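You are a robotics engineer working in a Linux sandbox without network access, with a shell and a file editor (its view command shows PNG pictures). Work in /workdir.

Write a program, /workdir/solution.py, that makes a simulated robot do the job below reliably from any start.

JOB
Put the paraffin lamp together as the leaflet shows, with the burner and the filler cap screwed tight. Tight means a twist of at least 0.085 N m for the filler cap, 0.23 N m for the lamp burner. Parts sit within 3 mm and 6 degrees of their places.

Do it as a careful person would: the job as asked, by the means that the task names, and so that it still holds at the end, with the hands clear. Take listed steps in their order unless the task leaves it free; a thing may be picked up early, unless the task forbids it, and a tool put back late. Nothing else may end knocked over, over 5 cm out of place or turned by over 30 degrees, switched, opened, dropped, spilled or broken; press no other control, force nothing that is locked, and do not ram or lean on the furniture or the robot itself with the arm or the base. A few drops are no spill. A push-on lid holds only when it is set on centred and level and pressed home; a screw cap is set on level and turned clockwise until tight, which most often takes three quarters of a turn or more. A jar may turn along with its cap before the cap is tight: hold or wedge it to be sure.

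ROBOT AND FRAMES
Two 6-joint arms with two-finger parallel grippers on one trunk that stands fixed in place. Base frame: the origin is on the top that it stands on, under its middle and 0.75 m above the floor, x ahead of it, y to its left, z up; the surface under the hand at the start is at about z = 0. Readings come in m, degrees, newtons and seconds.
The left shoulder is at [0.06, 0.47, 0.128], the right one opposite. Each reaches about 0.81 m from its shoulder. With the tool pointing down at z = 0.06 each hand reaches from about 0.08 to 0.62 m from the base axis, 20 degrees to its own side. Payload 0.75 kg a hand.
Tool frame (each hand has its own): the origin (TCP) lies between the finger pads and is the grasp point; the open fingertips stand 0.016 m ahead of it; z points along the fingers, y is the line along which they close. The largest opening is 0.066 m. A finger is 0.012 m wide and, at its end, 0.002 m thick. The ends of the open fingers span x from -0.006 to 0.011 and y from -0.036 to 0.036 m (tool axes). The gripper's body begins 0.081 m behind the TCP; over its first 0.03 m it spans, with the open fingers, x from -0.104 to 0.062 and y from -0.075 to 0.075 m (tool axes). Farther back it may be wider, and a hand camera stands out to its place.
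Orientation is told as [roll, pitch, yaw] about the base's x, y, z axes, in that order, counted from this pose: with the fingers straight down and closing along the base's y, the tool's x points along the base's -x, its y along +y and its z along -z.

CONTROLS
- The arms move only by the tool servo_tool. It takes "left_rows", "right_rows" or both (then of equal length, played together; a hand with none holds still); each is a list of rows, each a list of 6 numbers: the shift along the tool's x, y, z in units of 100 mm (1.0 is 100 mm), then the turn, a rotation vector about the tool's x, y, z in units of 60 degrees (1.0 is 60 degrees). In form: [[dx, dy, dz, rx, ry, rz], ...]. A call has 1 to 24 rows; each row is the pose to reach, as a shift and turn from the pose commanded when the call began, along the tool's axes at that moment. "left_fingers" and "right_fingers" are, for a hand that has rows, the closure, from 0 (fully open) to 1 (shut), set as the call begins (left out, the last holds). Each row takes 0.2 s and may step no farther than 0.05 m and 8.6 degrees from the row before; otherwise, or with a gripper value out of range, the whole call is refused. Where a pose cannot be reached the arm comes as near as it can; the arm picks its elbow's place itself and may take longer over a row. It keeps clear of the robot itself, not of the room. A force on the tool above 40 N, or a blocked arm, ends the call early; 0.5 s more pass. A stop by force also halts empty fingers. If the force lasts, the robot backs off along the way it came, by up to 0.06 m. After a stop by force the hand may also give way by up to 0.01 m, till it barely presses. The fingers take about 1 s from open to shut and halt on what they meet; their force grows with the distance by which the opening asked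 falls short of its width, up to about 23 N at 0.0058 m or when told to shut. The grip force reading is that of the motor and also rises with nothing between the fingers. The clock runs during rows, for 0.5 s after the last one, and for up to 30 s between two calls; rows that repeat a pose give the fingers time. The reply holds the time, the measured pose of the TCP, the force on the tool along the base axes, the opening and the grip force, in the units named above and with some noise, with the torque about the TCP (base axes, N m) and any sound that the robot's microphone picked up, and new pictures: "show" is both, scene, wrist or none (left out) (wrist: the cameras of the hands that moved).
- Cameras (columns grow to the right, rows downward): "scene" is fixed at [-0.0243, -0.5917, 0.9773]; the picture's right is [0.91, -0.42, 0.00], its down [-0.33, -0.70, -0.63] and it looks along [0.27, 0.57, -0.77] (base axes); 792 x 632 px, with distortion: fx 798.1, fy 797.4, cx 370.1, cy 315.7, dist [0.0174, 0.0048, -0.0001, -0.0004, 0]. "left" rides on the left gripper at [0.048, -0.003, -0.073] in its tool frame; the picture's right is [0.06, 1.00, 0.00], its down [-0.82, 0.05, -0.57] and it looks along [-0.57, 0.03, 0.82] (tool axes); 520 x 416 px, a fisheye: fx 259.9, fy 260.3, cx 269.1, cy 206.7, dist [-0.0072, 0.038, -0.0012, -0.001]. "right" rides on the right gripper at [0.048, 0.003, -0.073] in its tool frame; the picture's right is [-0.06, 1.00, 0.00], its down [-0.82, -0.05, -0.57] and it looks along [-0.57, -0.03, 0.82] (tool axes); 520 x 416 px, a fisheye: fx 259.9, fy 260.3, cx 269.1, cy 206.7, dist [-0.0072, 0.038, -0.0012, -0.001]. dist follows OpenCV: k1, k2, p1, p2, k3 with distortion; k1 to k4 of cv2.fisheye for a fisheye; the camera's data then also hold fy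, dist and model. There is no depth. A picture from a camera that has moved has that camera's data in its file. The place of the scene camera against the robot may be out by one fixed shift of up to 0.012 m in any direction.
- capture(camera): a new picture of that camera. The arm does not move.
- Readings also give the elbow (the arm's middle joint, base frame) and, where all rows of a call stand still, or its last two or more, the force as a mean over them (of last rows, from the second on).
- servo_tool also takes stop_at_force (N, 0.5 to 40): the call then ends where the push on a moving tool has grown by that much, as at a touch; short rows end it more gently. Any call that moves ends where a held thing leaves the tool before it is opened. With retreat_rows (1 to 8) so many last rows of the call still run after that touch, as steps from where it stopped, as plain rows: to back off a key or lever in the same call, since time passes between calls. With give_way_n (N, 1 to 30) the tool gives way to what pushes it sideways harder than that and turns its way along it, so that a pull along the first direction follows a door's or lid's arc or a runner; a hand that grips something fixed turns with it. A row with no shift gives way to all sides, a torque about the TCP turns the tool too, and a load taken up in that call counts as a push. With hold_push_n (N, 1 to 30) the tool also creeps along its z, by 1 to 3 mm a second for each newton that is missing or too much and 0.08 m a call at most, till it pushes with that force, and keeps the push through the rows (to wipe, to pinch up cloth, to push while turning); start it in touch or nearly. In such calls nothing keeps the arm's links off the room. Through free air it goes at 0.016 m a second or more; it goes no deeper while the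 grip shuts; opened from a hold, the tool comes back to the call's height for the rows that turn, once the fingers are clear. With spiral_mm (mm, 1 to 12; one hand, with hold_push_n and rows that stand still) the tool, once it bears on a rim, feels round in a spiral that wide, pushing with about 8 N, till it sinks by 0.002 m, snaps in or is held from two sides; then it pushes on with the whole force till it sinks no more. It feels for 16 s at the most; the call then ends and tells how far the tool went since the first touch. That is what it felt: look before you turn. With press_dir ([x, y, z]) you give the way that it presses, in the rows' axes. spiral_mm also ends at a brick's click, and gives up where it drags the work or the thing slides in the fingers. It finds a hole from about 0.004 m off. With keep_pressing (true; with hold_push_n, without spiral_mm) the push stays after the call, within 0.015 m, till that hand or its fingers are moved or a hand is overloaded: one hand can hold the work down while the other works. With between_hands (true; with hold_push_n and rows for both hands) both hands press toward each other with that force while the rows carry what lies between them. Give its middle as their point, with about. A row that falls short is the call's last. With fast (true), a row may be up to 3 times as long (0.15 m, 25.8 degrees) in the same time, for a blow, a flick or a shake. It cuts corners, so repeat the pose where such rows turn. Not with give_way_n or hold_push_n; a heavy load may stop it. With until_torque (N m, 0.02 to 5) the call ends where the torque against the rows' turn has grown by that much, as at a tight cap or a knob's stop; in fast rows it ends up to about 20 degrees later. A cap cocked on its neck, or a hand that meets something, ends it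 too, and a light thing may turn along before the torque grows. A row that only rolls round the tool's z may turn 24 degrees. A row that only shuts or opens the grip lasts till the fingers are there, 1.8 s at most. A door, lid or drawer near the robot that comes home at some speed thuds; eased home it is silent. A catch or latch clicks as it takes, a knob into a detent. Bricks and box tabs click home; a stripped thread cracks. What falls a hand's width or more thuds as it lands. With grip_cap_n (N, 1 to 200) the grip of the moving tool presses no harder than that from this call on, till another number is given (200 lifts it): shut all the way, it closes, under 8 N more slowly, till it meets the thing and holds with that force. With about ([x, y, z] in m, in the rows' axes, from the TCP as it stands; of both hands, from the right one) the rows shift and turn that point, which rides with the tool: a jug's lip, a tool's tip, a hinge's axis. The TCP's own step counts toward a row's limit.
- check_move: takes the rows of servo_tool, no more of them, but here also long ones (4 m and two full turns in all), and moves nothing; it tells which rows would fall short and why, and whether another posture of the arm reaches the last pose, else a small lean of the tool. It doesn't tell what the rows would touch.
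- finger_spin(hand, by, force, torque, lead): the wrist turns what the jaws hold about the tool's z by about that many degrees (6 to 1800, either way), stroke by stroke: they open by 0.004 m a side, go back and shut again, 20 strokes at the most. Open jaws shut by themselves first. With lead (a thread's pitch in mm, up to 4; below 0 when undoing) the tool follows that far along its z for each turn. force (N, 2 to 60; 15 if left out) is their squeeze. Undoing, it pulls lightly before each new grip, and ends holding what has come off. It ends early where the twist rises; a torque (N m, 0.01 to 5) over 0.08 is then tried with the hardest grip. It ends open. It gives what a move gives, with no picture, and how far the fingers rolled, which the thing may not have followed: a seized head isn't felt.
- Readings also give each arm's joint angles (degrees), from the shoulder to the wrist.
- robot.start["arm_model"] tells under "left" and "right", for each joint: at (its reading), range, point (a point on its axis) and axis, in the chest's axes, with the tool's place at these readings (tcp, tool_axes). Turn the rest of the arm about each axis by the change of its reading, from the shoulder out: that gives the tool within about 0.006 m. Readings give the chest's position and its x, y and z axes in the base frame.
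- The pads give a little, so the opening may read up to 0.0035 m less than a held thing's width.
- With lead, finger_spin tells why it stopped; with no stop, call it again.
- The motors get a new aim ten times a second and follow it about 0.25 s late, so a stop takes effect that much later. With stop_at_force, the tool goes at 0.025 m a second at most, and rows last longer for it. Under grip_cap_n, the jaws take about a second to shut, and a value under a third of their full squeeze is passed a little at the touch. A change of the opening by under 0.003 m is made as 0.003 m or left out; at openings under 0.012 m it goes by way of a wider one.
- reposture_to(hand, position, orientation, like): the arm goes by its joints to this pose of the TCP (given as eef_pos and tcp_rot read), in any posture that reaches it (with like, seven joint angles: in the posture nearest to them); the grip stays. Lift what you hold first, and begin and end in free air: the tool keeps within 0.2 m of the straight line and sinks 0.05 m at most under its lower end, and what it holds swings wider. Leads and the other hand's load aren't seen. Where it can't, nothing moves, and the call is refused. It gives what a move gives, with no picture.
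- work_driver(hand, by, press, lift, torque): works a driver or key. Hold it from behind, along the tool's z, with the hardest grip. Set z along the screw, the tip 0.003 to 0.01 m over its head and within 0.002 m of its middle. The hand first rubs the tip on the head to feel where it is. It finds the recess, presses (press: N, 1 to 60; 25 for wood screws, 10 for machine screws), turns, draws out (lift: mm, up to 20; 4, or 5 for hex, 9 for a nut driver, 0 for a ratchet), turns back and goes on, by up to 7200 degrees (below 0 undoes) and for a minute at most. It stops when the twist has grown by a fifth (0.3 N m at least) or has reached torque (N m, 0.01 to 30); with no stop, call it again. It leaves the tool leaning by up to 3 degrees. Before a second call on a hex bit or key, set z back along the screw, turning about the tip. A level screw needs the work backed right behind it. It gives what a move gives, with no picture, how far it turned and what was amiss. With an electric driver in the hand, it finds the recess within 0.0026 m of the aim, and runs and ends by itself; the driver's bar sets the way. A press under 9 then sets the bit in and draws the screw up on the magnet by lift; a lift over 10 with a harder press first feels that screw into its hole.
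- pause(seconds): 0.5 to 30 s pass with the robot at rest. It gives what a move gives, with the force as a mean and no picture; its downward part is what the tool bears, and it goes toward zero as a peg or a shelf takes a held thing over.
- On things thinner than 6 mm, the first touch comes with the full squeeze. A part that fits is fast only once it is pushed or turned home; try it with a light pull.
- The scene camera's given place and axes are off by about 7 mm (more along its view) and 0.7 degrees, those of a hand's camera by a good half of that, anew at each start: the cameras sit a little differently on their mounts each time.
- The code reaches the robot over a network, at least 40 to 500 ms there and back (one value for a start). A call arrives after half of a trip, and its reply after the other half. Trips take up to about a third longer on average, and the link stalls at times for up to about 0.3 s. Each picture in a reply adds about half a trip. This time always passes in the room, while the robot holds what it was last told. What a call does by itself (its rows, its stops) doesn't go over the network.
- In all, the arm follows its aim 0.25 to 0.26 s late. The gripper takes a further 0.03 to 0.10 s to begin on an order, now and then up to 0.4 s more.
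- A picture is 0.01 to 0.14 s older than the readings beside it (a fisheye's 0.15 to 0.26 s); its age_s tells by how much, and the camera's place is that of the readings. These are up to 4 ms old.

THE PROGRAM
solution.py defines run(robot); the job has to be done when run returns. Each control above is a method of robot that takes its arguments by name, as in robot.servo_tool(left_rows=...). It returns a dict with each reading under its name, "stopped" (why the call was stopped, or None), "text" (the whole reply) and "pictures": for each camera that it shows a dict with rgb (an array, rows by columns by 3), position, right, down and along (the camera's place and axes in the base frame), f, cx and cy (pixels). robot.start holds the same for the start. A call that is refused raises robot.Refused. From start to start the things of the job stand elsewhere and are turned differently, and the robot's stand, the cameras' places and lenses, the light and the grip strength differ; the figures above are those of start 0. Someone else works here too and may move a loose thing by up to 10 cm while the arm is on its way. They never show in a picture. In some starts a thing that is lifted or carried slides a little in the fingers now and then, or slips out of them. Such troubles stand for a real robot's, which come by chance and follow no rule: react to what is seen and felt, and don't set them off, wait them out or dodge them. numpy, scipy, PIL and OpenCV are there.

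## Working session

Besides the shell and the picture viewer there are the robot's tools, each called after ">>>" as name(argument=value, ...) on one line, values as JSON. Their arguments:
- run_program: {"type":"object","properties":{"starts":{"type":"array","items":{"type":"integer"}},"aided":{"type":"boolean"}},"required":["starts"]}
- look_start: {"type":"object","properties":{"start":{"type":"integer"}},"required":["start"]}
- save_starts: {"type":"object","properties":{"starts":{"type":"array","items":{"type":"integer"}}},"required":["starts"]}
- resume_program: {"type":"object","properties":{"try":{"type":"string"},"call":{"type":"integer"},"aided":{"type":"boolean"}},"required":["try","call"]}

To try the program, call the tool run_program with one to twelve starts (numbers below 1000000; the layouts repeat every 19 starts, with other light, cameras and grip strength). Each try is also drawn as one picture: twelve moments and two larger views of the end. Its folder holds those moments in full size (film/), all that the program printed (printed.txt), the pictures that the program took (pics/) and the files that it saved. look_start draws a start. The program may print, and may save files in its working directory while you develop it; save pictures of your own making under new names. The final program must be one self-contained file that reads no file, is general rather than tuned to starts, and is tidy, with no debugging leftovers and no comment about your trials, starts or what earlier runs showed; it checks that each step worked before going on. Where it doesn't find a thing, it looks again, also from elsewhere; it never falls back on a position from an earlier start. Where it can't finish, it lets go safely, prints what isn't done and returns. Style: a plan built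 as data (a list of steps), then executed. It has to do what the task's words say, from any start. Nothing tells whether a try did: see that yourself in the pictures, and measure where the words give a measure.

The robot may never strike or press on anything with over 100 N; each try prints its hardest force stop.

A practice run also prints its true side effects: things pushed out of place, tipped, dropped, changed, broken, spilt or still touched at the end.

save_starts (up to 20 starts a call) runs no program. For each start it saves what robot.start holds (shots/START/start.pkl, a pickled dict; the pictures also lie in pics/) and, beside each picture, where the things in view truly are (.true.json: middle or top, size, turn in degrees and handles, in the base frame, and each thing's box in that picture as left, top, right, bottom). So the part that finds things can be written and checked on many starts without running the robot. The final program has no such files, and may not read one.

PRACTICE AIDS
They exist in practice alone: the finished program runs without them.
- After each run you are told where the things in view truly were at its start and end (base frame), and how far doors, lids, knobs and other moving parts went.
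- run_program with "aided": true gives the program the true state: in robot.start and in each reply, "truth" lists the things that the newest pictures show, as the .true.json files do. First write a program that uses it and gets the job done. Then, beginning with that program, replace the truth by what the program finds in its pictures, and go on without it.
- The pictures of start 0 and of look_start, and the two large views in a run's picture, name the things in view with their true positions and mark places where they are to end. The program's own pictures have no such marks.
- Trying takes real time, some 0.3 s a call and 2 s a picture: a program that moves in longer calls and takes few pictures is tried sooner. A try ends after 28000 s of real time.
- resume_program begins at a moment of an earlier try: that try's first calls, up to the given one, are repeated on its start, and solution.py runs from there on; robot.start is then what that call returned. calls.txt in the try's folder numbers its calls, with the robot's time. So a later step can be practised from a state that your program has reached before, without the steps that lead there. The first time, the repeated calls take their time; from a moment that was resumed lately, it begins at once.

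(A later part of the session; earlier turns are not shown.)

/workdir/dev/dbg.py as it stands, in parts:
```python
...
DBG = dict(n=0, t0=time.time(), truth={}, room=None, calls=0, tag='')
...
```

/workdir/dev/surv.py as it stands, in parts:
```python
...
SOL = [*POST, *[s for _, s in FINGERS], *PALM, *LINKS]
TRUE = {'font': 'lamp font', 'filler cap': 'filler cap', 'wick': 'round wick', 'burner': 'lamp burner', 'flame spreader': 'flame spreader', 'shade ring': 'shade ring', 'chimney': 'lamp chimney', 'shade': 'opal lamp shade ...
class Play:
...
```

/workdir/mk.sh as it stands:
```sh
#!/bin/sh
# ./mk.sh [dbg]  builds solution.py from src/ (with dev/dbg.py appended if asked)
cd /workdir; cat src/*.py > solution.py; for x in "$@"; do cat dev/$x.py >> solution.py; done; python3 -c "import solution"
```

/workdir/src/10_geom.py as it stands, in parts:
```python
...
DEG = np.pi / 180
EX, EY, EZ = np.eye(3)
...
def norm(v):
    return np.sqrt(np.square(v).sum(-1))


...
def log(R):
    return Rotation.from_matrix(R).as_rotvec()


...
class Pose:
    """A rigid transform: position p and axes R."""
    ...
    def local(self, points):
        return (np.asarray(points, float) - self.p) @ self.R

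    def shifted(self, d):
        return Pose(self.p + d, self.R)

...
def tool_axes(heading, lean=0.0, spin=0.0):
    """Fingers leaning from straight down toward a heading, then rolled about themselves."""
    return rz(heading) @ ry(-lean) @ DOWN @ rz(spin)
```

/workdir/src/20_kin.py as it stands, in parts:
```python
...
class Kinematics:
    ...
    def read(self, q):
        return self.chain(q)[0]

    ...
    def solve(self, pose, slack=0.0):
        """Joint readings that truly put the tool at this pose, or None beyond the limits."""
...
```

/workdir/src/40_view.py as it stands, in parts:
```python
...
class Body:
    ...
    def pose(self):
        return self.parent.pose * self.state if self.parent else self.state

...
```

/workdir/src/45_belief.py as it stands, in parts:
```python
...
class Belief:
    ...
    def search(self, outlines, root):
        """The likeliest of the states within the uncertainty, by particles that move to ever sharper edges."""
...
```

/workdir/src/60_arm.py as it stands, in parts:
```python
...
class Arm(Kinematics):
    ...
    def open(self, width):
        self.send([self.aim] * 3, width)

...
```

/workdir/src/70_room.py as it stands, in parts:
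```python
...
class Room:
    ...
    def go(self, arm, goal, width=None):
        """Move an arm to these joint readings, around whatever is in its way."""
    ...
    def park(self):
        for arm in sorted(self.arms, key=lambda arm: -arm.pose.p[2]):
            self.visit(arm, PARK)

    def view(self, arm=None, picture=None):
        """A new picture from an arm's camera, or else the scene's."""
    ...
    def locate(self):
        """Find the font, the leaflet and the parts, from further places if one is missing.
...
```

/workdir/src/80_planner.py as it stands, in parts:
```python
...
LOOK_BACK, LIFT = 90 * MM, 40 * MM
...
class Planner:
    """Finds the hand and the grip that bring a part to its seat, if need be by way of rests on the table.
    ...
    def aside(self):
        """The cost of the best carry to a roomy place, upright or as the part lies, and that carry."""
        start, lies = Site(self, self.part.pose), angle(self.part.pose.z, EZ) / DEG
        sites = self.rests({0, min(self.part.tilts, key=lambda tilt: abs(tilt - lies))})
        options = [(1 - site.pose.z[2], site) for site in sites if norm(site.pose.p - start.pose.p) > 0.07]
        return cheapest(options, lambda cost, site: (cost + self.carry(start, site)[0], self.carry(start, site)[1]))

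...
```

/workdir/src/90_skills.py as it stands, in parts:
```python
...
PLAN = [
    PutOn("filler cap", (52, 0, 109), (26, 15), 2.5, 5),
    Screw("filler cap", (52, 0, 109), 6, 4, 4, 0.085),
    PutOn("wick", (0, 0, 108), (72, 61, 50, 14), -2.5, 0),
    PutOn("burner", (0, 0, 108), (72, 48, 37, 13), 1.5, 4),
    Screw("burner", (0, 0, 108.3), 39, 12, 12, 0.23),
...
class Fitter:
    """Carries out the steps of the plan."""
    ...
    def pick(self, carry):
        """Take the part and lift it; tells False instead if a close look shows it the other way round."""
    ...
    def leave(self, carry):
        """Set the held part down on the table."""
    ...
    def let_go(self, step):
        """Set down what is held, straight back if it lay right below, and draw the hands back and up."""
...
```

View /workdir/tmp/a.png

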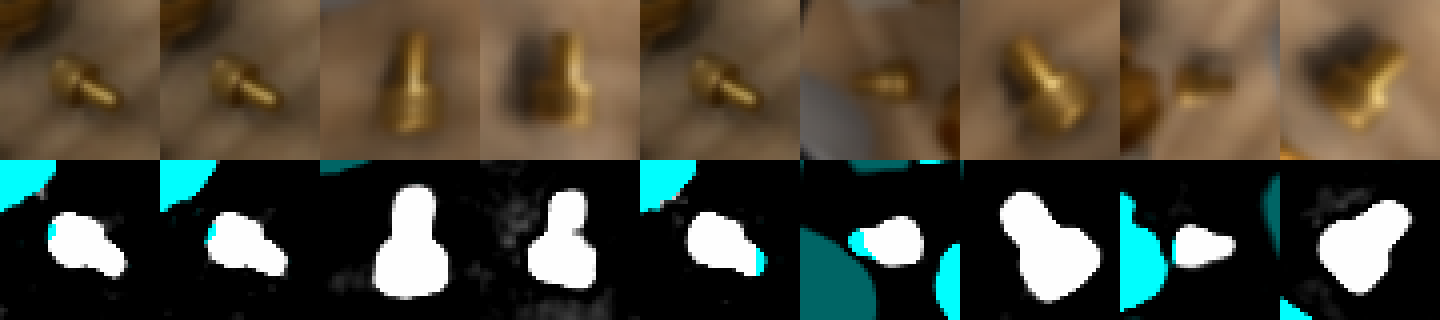

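```bash
cd /workdir && for s in 229 236 237 242 243; do echo "== $s"; awk '/FRESH START/{f=1} f&&/plan filler/{g=1} /STROKE/{if(g)exit} g' runs/043_start$s/log.txt | grep "CARRY\|see filler\|shut\|REVERSED\|^[a-z]" | sed 's/^\[[0-9]* c[0-9]* /[/; s/  */ /g; s/\[ /[/g; s/filler cap//; s/ q \[.*//; s/yaw.*//; s/moved.*terr//' | cut -c1-100 | head -8; done
```

```text
== 229
[434s] CARRY  left grip z 8 beta 11 cost 0.9+0.0 to seat
[478s] see  #23 sup 0.57  [0.6 0.8 -2.1] tilt 26/39 
[484s] see  #24 sup 0.43  [0.5 1.1 -1.6] tilt 26/39 
[490s] shut left 23.8 32.2
[494s] see  #25 sup 0.36  [-0.3 0.9 -2.6] tilt 29/39 
[522s] see  #26 sup 0.39  [-2.2 -0.1 1. ] tilt 2/12 
[526s] see  #27 sup 0.40  [-1.7 -0.2 0.8] tilt 1/11 
[533s] see  #28 sup 0.41  [-2.4 -0.3 0.3] tilt 0/9 
== 236
[467s] CARRY  left grip z 8 beta 23 cost 2.3+0.2 to seat
[511s] see  #23 sup 0.60  [-0.2 3.2 -3.9] tilt 26/41 
: the left arm can't go straight on
[587s] CARRY  left grip z 6 beta -112 cost 2.3+0.3 to rest [273. 200. 24.4] [1. 0. 0.]
[641s] see  #25 sup 0.53  [-0.1 1. -0.5] tilt 139/41 
[646s] see  #26 sup 0.48  [-0.5 0.6 -0.2] tilt 139/41 
[652s] shut left 23.8 32.9
[655s] see  #27 sup 0.39  [-0.2 0.5 -1.1] tilt 138/42 
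== 237
[413s] CARRY  right grip z 8 beta -11 cost 0.7+0.2 to seat
[457s] see  #18 sup 0.69  [-1.5 -1.7 0.5] tilt 27/37 
[462s] see  #19 sup 0.58  [-1.3 -1.5 0. ] tilt 30/37 
[467s] shut right 23.8 33.0
[470s] see  #20 sup 0.48  [-3.2 -1. 0.8] tilt 29/38 
[490s] see  #21 sup 0.49  [-1.6 1.5 2.7] tilt 3/10 
[493s] see  #22 sup 0.45  [-1.7 2.1 2.8] tilt 1/8 
[498s] see  #23 sup 0.46  [-1.5 1.5 2.4] tilt 1/7 
== 242
[404s] CARRY  left grip z 6 beta -124 cost 0.6+0.4 to rest [443.5 66.1 24.4] [-0.5 -0.9 0. ]
[477s] see  #23 sup 0.49  [-0.7 0.8 0.8] tilt 139/41 
[481s] see  #24 sup 0.47  [-0.9 0.7 0.9] tilt 138/41 
[486s] shut left 23.8 22.3
[488s] see  #25 sup 0.71  [0.4 0.4 -0.4] tilt 138/42 
[493s] see  #26 sup 0.74  [0.4 0.4 0. ] tilt 90/90 
[497s] see  #27 sup 0.76  [1. 0.5 -0. ] tilt 90/90 
[507s] see  #28 sup 0.48  [1.6 0.6 0.1] tilt 89/90 
== 243
[449s] CARRY  left grip z 6 beta 146 cost 1.2+1.9 to rest [113.9 256.5 12.4] [0.9 0.5 0. ]
[507s] see  #23 sup 0.61  [-2.5 0.3 -1.2] tilt 180/180 
[513s] see  #24 sup 0.52  [-2.6 0.5 -2.1] tilt 180/180 
: something is in the left hand's way
[604s] CARRY  left grip z 6 beta 169 cost 1.2+0.7 to rest [220. -40. 26.] [0. 0. -1.]
[657s] see  #26 sup 0.67  [-1.7 0.3 -0.8] tilt 180/180 
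[663s] see  #27 sup 0.59  [-1.6 0.6 0.1] tilt 180/180 
[669s] shut left 23.8 32.8
```

```bash
cd /workdir && cat > dev/slides.py <<'E'
import re,glob,numpy as np
for d in sorted(glob.glob('runs/03[3-9]_*')+glob.glob('runs/04[1-9]_*')):
    try: L=open(d+'/log.txt').read().split('\n')
    except: continue
    held=None
    for i,l in enumerate(L):
        m=re.search(r'CARRY (.*?) (left|right) grip z (\S+) beta (\S+)',l)
        if m: part,g=m.group(1),m.groups()[2:]; held=False
        if ' shut ' in l and held is False: held=True; F=l.split()[-1]
        if 'JOINED' in l or 'LOCATED' in l or 'STROKE' in l: held=None
        m=re.search(r'see (.*?) #\d+ sup (\S+) moved \[(.*?)\] (\S+) terr \[(.*?)\]',l)
        if m and held and m.group(1)==part:
            mv=np.array(m.group(3).split(),float); te=np.array(m.group(5).split(),float)
            if abs(mv[2])>5.5 or float(m.group(4))>6 or float(m.group(2))<.3 or np.linalg.norm(te)>8:
                print(d[5:].replace('start',''),part,*g,'F',F,'sup',m.group(2),'moved',mv,m.group(4),'terr',te)
        if 'left the tool' in l and 'STOPPED' in l: print(d[5:].replace('start',''),part,*g,'F',F,'OUT',re.search(r'row \d+',l).group(0), re.sub(r'^\[.*?\]\s*','',L[i-1])[:14])
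E
python3 dev/slides.py | cut -c1-120
```

```text
034_36 shade ring 14 23 F 30.6 sup 0.52 moved [ 1.3 -1.2  6.5] 5.2 terr [0.4 1.  0.7]
034_36 shade ring 14 23 F 30.6 sup 0.54 moved [-4.3  4.2  0.8] 10.6 terr [-1.2  3.3 13.5]
034_36 shade ring 14 23 F 30.6 sup 0.46 moved [-0.3 -0.4  0.5] 0.3 terr [ 0.6  2.1 11.1]
034_36 shade ring 14 23 F 30.6 sup 0.46 moved [ 0.  -0.2  0.1] 0.2 terr [ 0.1  1.5 10.2]
034_36 shade ring 14 23 F 30.6 sup 0.40 moved [ 0.4 -0.3 -0.2] 1.0 terr [0.7 1.7 7.9]
034_36 shade ring 14 23 F 30.6 sup 0.45 moved [-0.1  0.   0.5] 0.6 terr [-0.3  1.   8.4]
034_36 shade ring 14 23 F 30.6 sup 0.22 moved [0. 0. 0.] 0.0 terr [ 0.4  1.7 -3.6]
034_36 shade ring 14 23 F 30.6 sup 0.42 moved [ -8.2   3.4 -14.8] 17.4 terr [ 3.   0.4 -3.4]
034_36 shade ring 14 23 F 30.6 sup 0.61 moved [-5.8  1.1 -5.1] 6.3 terr [ 1.2  0.1 -1.1]
034_42 burner 42 23 F 19.1 sup 0.41 moved [-0.3 -0.  -6.8] 1.8 terr [-1.3 -1.5 -0.8]
034_42 shade ring 14 11 F 32.9 sup 0.49 moved [ -1.1  -3.  -13.8] 4.9 terr [-0.5 -1.9  0.6]
035_24 shade ring 14 11 F 21.6 sup 0.51 moved [ 1.6 -0.6  6. ] 4.8 terr [-1.  -0.   0.3]
035_24 chimney 8 101 F 12.2 sup 0.37 moved [-0.3 -1.8 -1. ] 19.1 terr [ 1.2 -0.7 -0.8]
035_29 chimney 8 90 F 13.2 sup 0.48 moved [-0.6 -0.6 -0.1] 11.0 terr [ 0.6  0.5 -0.4]
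036_33 burner 43 11 F 23.2 OUT row 6 shut left 57.1
037_37 shade ring 14 11 F 33.3 sup 0.54 moved [-0.9 -0.5 -7.9] 3.1 terr [0.3 1.2 0.1]
037_37 shade ring 14 11 F 33.3 sup 0.53 moved [-0.6  0.3 -6.1] 2.4 terr [0.4 1.4 0.2]
037_37 shade ring 14 11 F 33.3 sup 0.48 moved [ 1.6 -0.2  5.9] 5.0 terr [0.9 1.1 0.1]
037_45 wick 40 11 F 9.5 sup 0.50 moved [-1.4  0.4 -6.8] 4.7 terr [-2.6 -1.8  1.9]
037_50 burner 42 23 F 22.1 sup 0.47 moved [-0.5 -0.2 -6.6] 2.3 terr [-2.4  0.4  1.6]
037_50 chimney 112 23 F 12.7 sup 0.57 moved [ -2.3   0.7 -12.8] 1.3 terr [0.5 1.8 1. ]
037_55 chimney 88 -45 F 13.0 sup 0.26 moved [0. 0. 0.] 0.0 terr [-13.8   5.4   6.2]
037_55 chimney 88 -45 F 13.0 OUT row 8 route left 4
037_55 chimney 88 -45 F 13.0 sup 0.11 moved [0. 0. 0.] 0.0 terr [230.4 166.9  94.6]
037_55 chimney 88 -45 F 13.0 sup 0.11 moved [0. 0. 0.] 0.0 terr [230.5 166.8  62.2]
037_55 chimney 88 -45 F 13.0 sup 0.10 moved [0. 0. 0.] 0.0 terr [230.5 166.6  52.4]
037_74 chimney 88 -45 F 12.2 sup 0.22 moved [0. 0. 0.] 0.0 terr [-13.2   5.6   3.9]
037_74 chimney 88 -45 F 12.2 sup 0.79 moved [-16.8  -0.8 -10.1] 8.0 terr [ 0.5  0.9 -0.1]
037_74 shade ring 14 23 F 24.4 sup 0.48 moved [1.9 0.3 9.8] 8.0 terr [-0.6 -1.   0.4]
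037_74 shade ring 14 23 F 24.4 sup 0.14 moved [0. 0. 0.] 0.0 terr [ 1.6 -1.9 20.9]
037_74 shade ring 14 23 F 24.4 sup 0.09 moved [0. 0. 0.] 0.0 terr [  4.9 -11.8  26.8]
037_74 shade ring 14 23 F 24.4 sup 0.49 moved [-0.8  2.7  1.4] 18.6 terr [-0.7 -2.6 -0.9]
038_38 chimney 8 -90 F 12.3 OUT row 14 route left 5
038_38 shade 70 -23 F 32.9 OUT row 6 shut left 58.3
038_93 chimney 112 11 F 12.2 OUT row 4 route left 3
038_93 chimney 112 11 F 12.8 OUT row 9 route left 4
039_112 chimney 112 -34 F 13.9 sup 0.48 moved [-0.7 -0.5  0.4] 0.5 terr [-4.9  6.8  2.4]
039_112 chimney 112 -34 F 13.9 sup 0.47 moved [-0.3  1.5 -0.2] 0.6 terr [-4.6  7.5  1.6]
039_131 wick 40 0 F 8.9 sup 0.41 moved [ 0.2 -1.6 -6.9] 3.1 terr [-1.  -1.8  0.2]
039_131 chimney 112 -34 F 12.5 sup 0.30 moved [0. 0. 0.] 0.0 terr [  2.9  -1.4 -15.1]
039_131 chimney 112 -34 F 12.5 sup 0.79 moved [3.9 2.1 8.4] 4.7 terr [-1.7 -0.2  0. ]
039_80 shade 70 34 F 31.9 sup 0.30 moved [-6.6  4.  -6.6] 5.4 terr [-0.6 -1.3  2.1]
039_99 shade ring 14 11 F 30.5 sup 0.53 moved [-1.2 -3.6 -7. ] 4.3 terr [-1.3 -1.   2.4]
041_210 shade ring 14 11 F 32.9 sup 0.54 moved [-1.1  0.5 -7.7] 4.5 terr [1.4 2.  1.2]
042_208 filler cap 6 11 F 31.4 sup 0.52 moved [ 0.4 -1.1 -0.4] 8.0 terr [ 0.6 -2.7 -0.1]
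042_208 burner 43 11 F 20.4 OUT row 12 shut left 57.6
042_208 shade ring 14 0 F 30.9 sup 0.42 moved [-1.7  3.  -5.8] 4.9 terr [ 0.5 -0.2  0.8]
042_215 filler cap 8 11 F 27.2 sup 0.51 moved [ 0.2 -2.1 -0.1] 7.2 terr [-0.1 -1.6 -0.2]
042_215 shade ring 14 11 F 27.0 sup 0.40 moved [-0.2  1.9 -7. ] 3.5 terr [-0.1  0.1  1.8]
042_218 filler cap 6 11 F 28.7 sup 0.50 moved [-1.  -1.9  2.1] 10.1 terr [-1.8 -0.8  1.3]
042_220 shade ring 14 0 F 20.8 sup 0.44 moved [ 5.7 -0.1 -9. ] 7.4 terr [-0.3  0.6  0.2]
043_229 chimney 112 23 F 12.6 sup 0.34 moved [-1.5  2.4  1.3] 0.6 terr [0.2 1.1 8.8]
043_229 chimney 112 23 F 12.6 sup 0.39 moved [-2.1 -0.7 -6.2] 1.0 terr [-1.7 -1.   5.3]
043_229 chimney 112 23 F 12.6 sup 0.59 moved [-0.1  0.8 -7.4] 0.2 terr [-1.5 -0.3  0.2]
043_236 burner 43 11 F 19.0 OUT row 12 shut left 57.4
043_236 chimney 112 56 F 12.6 sup 0.49 moved [-4.   0.4 -6.4] 0.0 terr [-5.1  0.3 -1.9]
043_236 chimney 100 34 F 12.4 sup 0.23 moved [0. 0. 0.] 0.0 terr [-3.  -0.6 41.3]
043_236 chimney 100 34 F 12.4 OUT row 7 route right 5
043_243 shade ring 14 23 F 33.0 sup 0.48 moved [ 1.4 -0.4  5.7] 4.6 terr [-1.1  2.1  0.1]
```

```bash
cd /workdir; cat > dev/gripx.py <<'E'

def _run(robot):
    f = Fitter(robot); room = f.room
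    f.let_go(PLAN[0]); room.locate(); part = room.parts['chimney']
    for F in (15, 200, 15, 200, 15, 200, 15, 200):
        try:
            room.park(); part.squeeze = F
            planner = Planner(room, part)
            cost, carry = planner.aside()
            if not f.pick(carry): continue
            arm = carry.arm
            def inhand():
                room.view(); room.view(arm)
                return arm.pose.local(DBG['truth']['lamp chimney']['centre']) * 1e3
            a = inhand(); g = arm.reply[arm.side + '_gripper_force']
            room.go(arm, arm.solve(Pose([.29, .1 * arm.mirror[1], .31], tool_axes(0, 15 * DEG))) if arm.side == 'left' else arm.solve(Pose([.29, -.15, .31], tool_axes(0, 15 * DEG))))
            room.go(arm, arm.solve(carry.leaving.shifted(EZ * LIFT * 1.5)))
            print('F %.0f/%.0f slid %.1f' % (F, g, norm(inhand() - a)), end='; ')
            f.leave(carry)
        except f.mishaps as t:
            print('F', F, 'TROUBLE', str(t)[-95:-45] if 'left the tool' in str(t) else t, end='; ')
            with suppress(*f.mishaps): f.let_go(PLAN[7]); room.locate()
            if not part.state: break
        print()
    room.park()
E
./mk.sh dbg gripx
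```

```text
(no output)
```

>>> run_program(starts=[93,38,236,229], aided=true)

```text
start 93: the program ran to its end; ended at 784 s after 303 calls; force stops 0; side effects: none; picture: runs/044_start93/film.png
truly, at the start (base frame, m): round wick middle [0.265, 0.36, 0.039], turned 149.0 degrees; flame spreader middle [0.46, 0.043, 0.03], turned 15.0 degrees; shade ring middle [0.482, -0.168, 0.023], turned -120.0 degrees; lamp chimney middle [0.058, 0.117, 0.026], turned -82.0 degrees; opal lamp shade middle [0.38, 0.36, 0.052], turned -90.0 degrees; filler cap middle [0.141, 0.123, 0.007], turned 167.0 degrees; lamp burner middle [0.322, -0.106, 0.037], turned 175.0 degrees; khaki shorts middle [0.341, -0.424, 0.034], its own corners (two of the hem, then the upper outer ends) [[0.351, -0.378, 0.001], [0.222, -0.387, 0.001], [0.223, -0.491, 0.006], [0.371, -0.517, 0.002]], the middle of its top edge [0.265, -0.444, 0.001], 18% lying open; paraffin lamp leaflet middle [0.609, 0.389, 0.133], turned -83.0 degrees; lamp font middle [0.29, 0.09, 0.095], turned -90.0 degrees; lamp board middle [0.32, 0.09, 0.012], turned -90.0 degrees
truly, at the end (base frame, m): round wick middle [0.265, 0.36, 0.039], turned 149.0 degrees; flame spreader middle [0.46, 0.043, 0.03], turned 15.0 degrees; shade ring middle [0.482, -0.168, 0.023], turned -120.0 degrees; lamp chimney middle [0.245, 0.256, 0.079], turned 141.0 degrees; opal lamp shade middle [0.38, 0.36, 0.052], turned -90.0 degrees; filler cap middle [0.141, 0.122, 0.007], turned 169.0 degrees; lamp burner middle [0.322, -0.106, 0.037], turned 175.0 degrees; khaki shorts middle [0.341, -0.424, 0.034], its own corners (two of the hem, then the upper outer ends) [[0.351, -0.378, 0.001], [0.222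, -0.387, 0.001], [0.223, -0.491, 0.006], [0.371, -0.517, 0.002]], the middle of its top edge [0.265, -0.444, 0.001], 18% lying open; paraffin lamp leaflet middle [0.609, 0.389, 0.133], turned -83.0 degrees
F 15/13 slid 11.3; [128 c47 160s]   see chimney #5 sup 0.87 moved [ 0.3  0.  -0. ] 0.1 terr [-3.3 -0.4 -0.5] tilt 0/0 yaw 48.0

F 200/33 slid 3.5; [174 c78 235s]   see chimney #11 sup 0.81 moved [-0.7  0.7 -0.2] 0.4 terr [-1.8  0.3  0.6] tilt 0/0 yaw 74.0

F 15/13 slid 5.1; [222 c109 309s]   see chimney #17 sup 0.79 moved [-0.2  2.4  0.1] 1.0 terr [-2.3 -0.3  0.8] tilt 0/1 yaw 43.0

F 200/33 slid 2.9; [267 c138 380s]   see chimney #23 sup 0.82 moved [-0.3  0.2 -0. ] 0.2 terr [-1.   0.   0.4] tilt 0/0 yaw 67.0

F 15/12 slid 26.4; [320 c176 461s]   see chimney #29 sup 0.18 moved [0. 0. 0.] 0.0 terr [  3.7 -23.8  -5.7] tilt 1/31 yaw 29.0
F 15 TROUBLE the chimney isn't where it should be; [329 c184 476s] LET GO

F 200/32 slid 10.5; [414 c229 610s]   see chimney #36 sup 0.50 moved [-0.3  0.2  0.9] 0.8 terr [-2.8 -0.2  0. ] tilt 1/1 yaw 141.0

F 15/13 slid 4.5; [461 c260 689s]   see chimney #42 sup 0.82 moved [ 0.1 -0.2  0. ] 0.1 terr [-1.9 -0.3 -0.3] tilt 1/0 yaw 115.0

F 200/33 slid 3.2; [504 c292 761s]   see chimney #48 sup 0.81 moved [-0.4  0.3  0. ] 0.2 terr [-1.5  0.5  0.7] tilt 0/0 yaw 141.0


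[515 c303 784s] END mem 349 cpu 82

start 38: the program ran to its end; ended at 741 s after 280 calls; force stops 0; side effects: none; picture: runs/044_start38/film.png
truly, at the start (base frame, m): round wick middle [0.223, 0.332, 0.039], turned 4.0 degrees; flame spreader middle [0.381, -0.257, 0.03], turned 115.0 degrees; shade ring middle [0.426, -0.089, 0.026], turned 64.0 degrees; lamp chimney middle [0.145, 0.314, 0.067], turned -162.0 degrees; opal lamp shade middle [0.38, 0.36, 0.052], turned -90.0 degrees; filler cap middle [0.224, 0.424, 0.019], turned 106.0 degrees; lamp burner middle [0.252, -0.054, 0.037], turned -79.0 degrees; khaki shorts middle [0.341, -0.424, 0.034], its own corners (two of the hem, then the upper outer ends) [[0.351, -0.378, 0.001], [0.222, -0.387, 0.001], [0.223, -0.491, 0.006], [0.371, -0.517, 0.002]], the middle of its top edge [0.265, -0.444, 0.001], 18% lying open; paraffin lamp leaflet middle [0.621, 0.318, 0.133], turned -87.0 degrees; lamp font middle [0.29, 0.09, 0.095], turned -90.0 degrees; lamp board middle [0.32, 0.09, 0.012], turned -90.0 degrees
truly, at the end (base frame, m): round wick middle [0.223, 0.332, 0.039], turned 4.0 degrees; flame spreader middle [0.381, -0.257, 0.03], turned 115.0 degrees; shade ring middle [0.426, -0.089, 0.026], turned 64.0 degrees; lamp chimney middle [0.116, 0.232, 0.067], turned 176.0 degrees; opal lamp shade middle [0.38, 0.36, 0.052], turned -90.0 degrees; filler cap middle [0.224, 0.424, 0.019], turned 106.0 degrees; lamp burner middle [0.252, -0.054, 0.037], turned -79.0 degrees; khaki shorts middle [0.341, -0.424, 0.034], its own corners (two of the hem, then the upper outer ends) [[0.351, -0.378, 0.001], [0.222, -0.387, 0.001], [0.223, -0.491, 0.006], [0.371, -0.517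, 0.002]], the middle of its top edge [0.265, -0.444, 0.001], 18% lying open
F 15/13 slid 7.4; [117 c45 143s]   see chimney #5 sup 0.34 moved [-0.8  3.5 -0.5] 1.7 terr [-1.2  0.2  5.9] tilt 2/2 yaw 177.0

F 200 TROUBLE in row 13 (left hand): the held thing left the too; [141 c64 192s] LET GO

F 15/12 slid 1.4; [216 c109 321s]   see chimney #14 sup 0.82 moved [-0.1  0.1  0. ] 0.1 terr [-1.4  0.4 -0.1] tilt 0/0 yaw 169.0

F 200/33 slid 0.8; [259 c138 390s]   see chimney #20 sup 0.80 moved [ 0.1  0.2 -0.2] 0.1 terr [-1.8  0.8  0. ] tilt 0/0 yaw 166.0

F 15/13 slid 1.1; [303 c167 462s]   see chimney #26 sup 0.82 moved [ 0.1  0.3 -0.3] 0.3 terr [-1.7  1.2  0.7] tilt 0/1 yaw 177.0

F 200 TROUBLE in row 13 (left hand): the held thing left the too; [332 c192 517s] LET GO

F 15/14 slid 0.8; [411 c238 644s]   see chimney #35 sup 0.79 moved [-0.   0.2  0. ] 0.1 terr [-1.4  0.5  0.4] tilt 0/0 yaw 173.0

F 200/33 slid 6.3; [457 c269 716s]   see chimney #41 sup 0.35 moved [-1.   1.5 -0.5] 0.8 terr [-1.8  0.8  5.8] tilt 1/1 yaw 177.0


[468 c280 741s] END mem 352 cpu 78

start 236: the program ran to its end; ended at 682 s after 267 calls; force stops 0; side effects: none; picture: runs/044_start236/film.png
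truly, at the start (base frame, m): round wick middle [0.191, 0.243, 0.039], turned 69.0 degrees; flame spreader middle [0.224, -0.27, 0.03], turned -42.0 degrees; shade ring middle [0.466, -0.267, 0.026], turned 142.0 degrees; lamp chimney middle [0.428, 0.112, 0.079], turned -139.0 degrees; opal lamp shade middle [0.353, 0.324, 0.052], turned -95.0 degrees; filler cap middle [0.256, 0.191, 0.019], turned -167.0 degrees; lamp burner middle [0.488, -0.09, 0.032], turned 22.0 degrees; lamp font middle [0.29, 0.04, 0.095], turned -90.0 degrees; lamp board middle [0.32, 0.04, 0.012], turned -90.0 degrees; paraffin lamp leaflet middle [0.627, 0.317, 0.133], turned -80.0 degrees
truly, at the end (base frame, m): round wick middle [0.191, 0.243, 0.039], turned 69.0 degrees; flame spreader middle [0.224, -0.27, 0.03], turned -42.0 degrees; shade ring middle [0.466, -0.267, 0.026], turned 142.0 degrees; lamp chimney middle [0.419, 0.162, 0.079], turned -152.0 degrees; opal lamp shade middle [0.353, 0.324, 0.052], turned -95.0 degrees; filler cap middle [0.256, 0.191, 0.019], turned -167.0 degrees; lamp burner middle [0.488, -0.09, 0.032], turned 22.0 degrees; khaki shorts middle [0.341, -0.473, 0.034], its own corners (two of the hem, then the upper outer ends) [[0.351, -0.428, 0.001], [0.222, -0.437, 0.001], [0.223, -0.541, 0.006], [0.371, -0.567, 0.002]], the middle of its top edge [0.265, -0.494, 0.001], 18% lying open
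F 15/16 slid 3.7; [123 c46 160s]   see chimney #5 sup 0.73 moved [-0.1  0.3  0. ] 0.1 terr [-2.2  0.3  0.6] tilt 1/1 yaw -167.0

F 200/33 slid 2.2; [165 c74 228s]   see chimney #11 sup 0.75 moved [-0.3  0.3 -0. ] 0.2 terr [-0.2  1.5  0.7] tilt 0/0 yaw -135.0

F 15/12 slid 2.8; [208 c105 300s]   see chimney #17 sup 0.80 moved [-0.1  0.2 -0.3] 0.1 terr [-2.3 -0.2  1.1] tilt 1/1 yaw -176.0

F 200/33 slid 2.0; [255 c140 375s]   see chimney #23 sup 0.73 moved [-0.2  0.3 -0. ] 0.2 terr [0.1 1.  0.3] tilt 1/0 yaw -145.0

F 15/12 slid 2.9; [297 c169 444s]   see chimney #29 sup 0.79 moved [-0.5  0.7 -0.3] 0.5 terr [-1.6 -0.9  0.2] tilt 0/0 yaw 178.0

F 200/32 slid 2.2; [339 c197 513s]   see chimney #35 sup 0.72 moved [-0.1  0.1 -0. ] 0.1 terr [0.6 1.2 0.5] tilt 0/1 yaw -141.0

F 15/13 slid 2.2; [382 c225 582s]   see chimney #41 sup 0.80 moved [-0.7 -0.3 -0.4] 0.4 terr [-2.2 -0.1  0.5] tilt 0/0 yaw -179.0

F 200/33 slid 2.1; [430 c257 656s]   see chimney #47 sup 0.74 moved [-0.1  0.3 -0. ] 0.1 terr [-0.1  1.5  0.6] tilt 0/1 yaw -151.0


[442 c267 682s] END mem 329 cpu 62

start 229: the program ran to its end; ended at 704 s after 287 calls; force stops 0; side effects: none; picture: runs/044_start229/film.png
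truly, at the start (base frame, m): round wick middle [0.146, -0.045, 0.027], turned -167.0 degrees; flame spreader middle [0.48, -0.053, 0.018], turned 56.0 degrees; shade ring middle [0.465, -0.179, 0.026], turned 178.0 degrees; lamp chimney middle [0.432, 0.154, 0.079], turned -156.0 degrees; opal lamp shade middle [0.348, 0.399, 0.052], turned 161.0 degrees; filler cap middle [0.254, 0.237, 0.019], turned 165.0 degrees; lamp burner middle [0.313, -0.266, 0.037], turned -163.0 degrees; lamp font middle [0.29, 0.04, 0.095], turned -90.0 degrees; lamp board middle [0.32, 0.04, 0.012], turned -90.0 degrees; paraffin lamp leaflet middle [0.612, 0.324, 0.133], turned -89.0 degrees
truly, at the end (base frame, m): round wick middle [0.146, -0.045, 0.027], turned -167.0 degrees; flame spreader middle [0.48, -0.053, 0.018], turned 56.0 degrees; shade ring middle [0.465, -0.179, 0.026], turned 178.0 degrees; lamp chimney middle [0.378, 0.181, 0.079], turned -156.0 degrees; opal lamp shade middle [0.348, 0.399, 0.052], turned 161.0 degrees; filler cap middle [0.254, 0.237, 0.019], turned 165.0 degrees; lamp burner middle [0.313, -0.266, 0.037], turned -163.0 degrees; khaki shorts middle [0.341, -0.474, 0.034], its own corners (two of the hem, then the upper outer ends) [[0.351, -0.428, 0.001], [0.222, -0.437, 0.001], [0.223, -0.541, 0.006], [0.371, -0.567, 0.002]], the middle of its top edge [0.265, -0.494, 0.001], 18% lying open
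F 15 TROUBLE in row 10 (left hand): the held thing left the too; [110 c44 145s] LET GO

F 200/33 slid 1.5; [181 c92 272s]   see chimney #8 sup 0.75 moved [ 0.3  0.  -0.1] 0.2 terr [1.2 1.3 0.7] tilt 1/0 yaw -156.0

F 15/13 slid 5.2; [220 c121 333s]   see chimney #14 sup 0.41 moved [-1.3  1.7 -0.9] 0.7 terr [1.1 0.1 3.2] tilt 0/1 yaw -153.0

F 200/32 slid 2.0; [261 c152 398s]   see chimney #20 sup 0.75 moved [-0.1  0.2 -0.1] 0.1 terr [1.6 2.2 0.3] tilt 0/0 yaw -155.0

F 15 TROUBLE  in row 5 (left hand): the held thing left the too; [290 c178 447s] LET GO

F 200/32 slid 2.8; [357 c221 560s]   see chimney #30 sup 0.79 moved [-0.1  0.1 -0. ] 0.1 terr [ 0.6 -0.2  0.5] tilt 1/1 yaw -151.0

F 15/13 slid 2.7; [401 c249 622s]   see chimney #36 sup 0.76 moved [-0.2  0.  -0.4] 0.3 terr [1.8 2.  0.4] tilt 0/0 yaw -153.0

F 200/33 slid 2.4; [439 c277 681s]   see chimney #42 sup 0.79 moved [-0.2  0.2  0. ] 0.1 terr [0.4 0.2 0.7] tilt 0/0 yaw -156.0


[449 c287 704s] END mem 340 cpu 71
```

```bash
cd /workdir && ls && wc -l src/* && cat mk.sh
```

```text
dev
mk.sh
old
pics
runs
shots
show_truth.py
solution.py
src
start0
tmp
   130 src/10_geom.py
   105 src/20_kin.py
   160 src/30_shapes.py
    37 src/35_robot_shapes.py
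    30 src/37_part_shapes.py
   238 src/40_view.py
   107 src/45_belief.py
   257 src/50_find.py
    77 src/55_parts.py
   136 src/60_arm.py
   241 src/70_room.py
   187 src/80_planner.py
   372 src/90_skills.py
  2077 total
#!/bin/sh
# ./mk.sh [dbg]  builds solution.py from src/ (with dev/dbg.py appended if asked)
cd /workdir; cat src/*.py > solution.py; for x in "$@"; do cat dev/$x.py >> solution.py; done; python3 -c "import solution"
```

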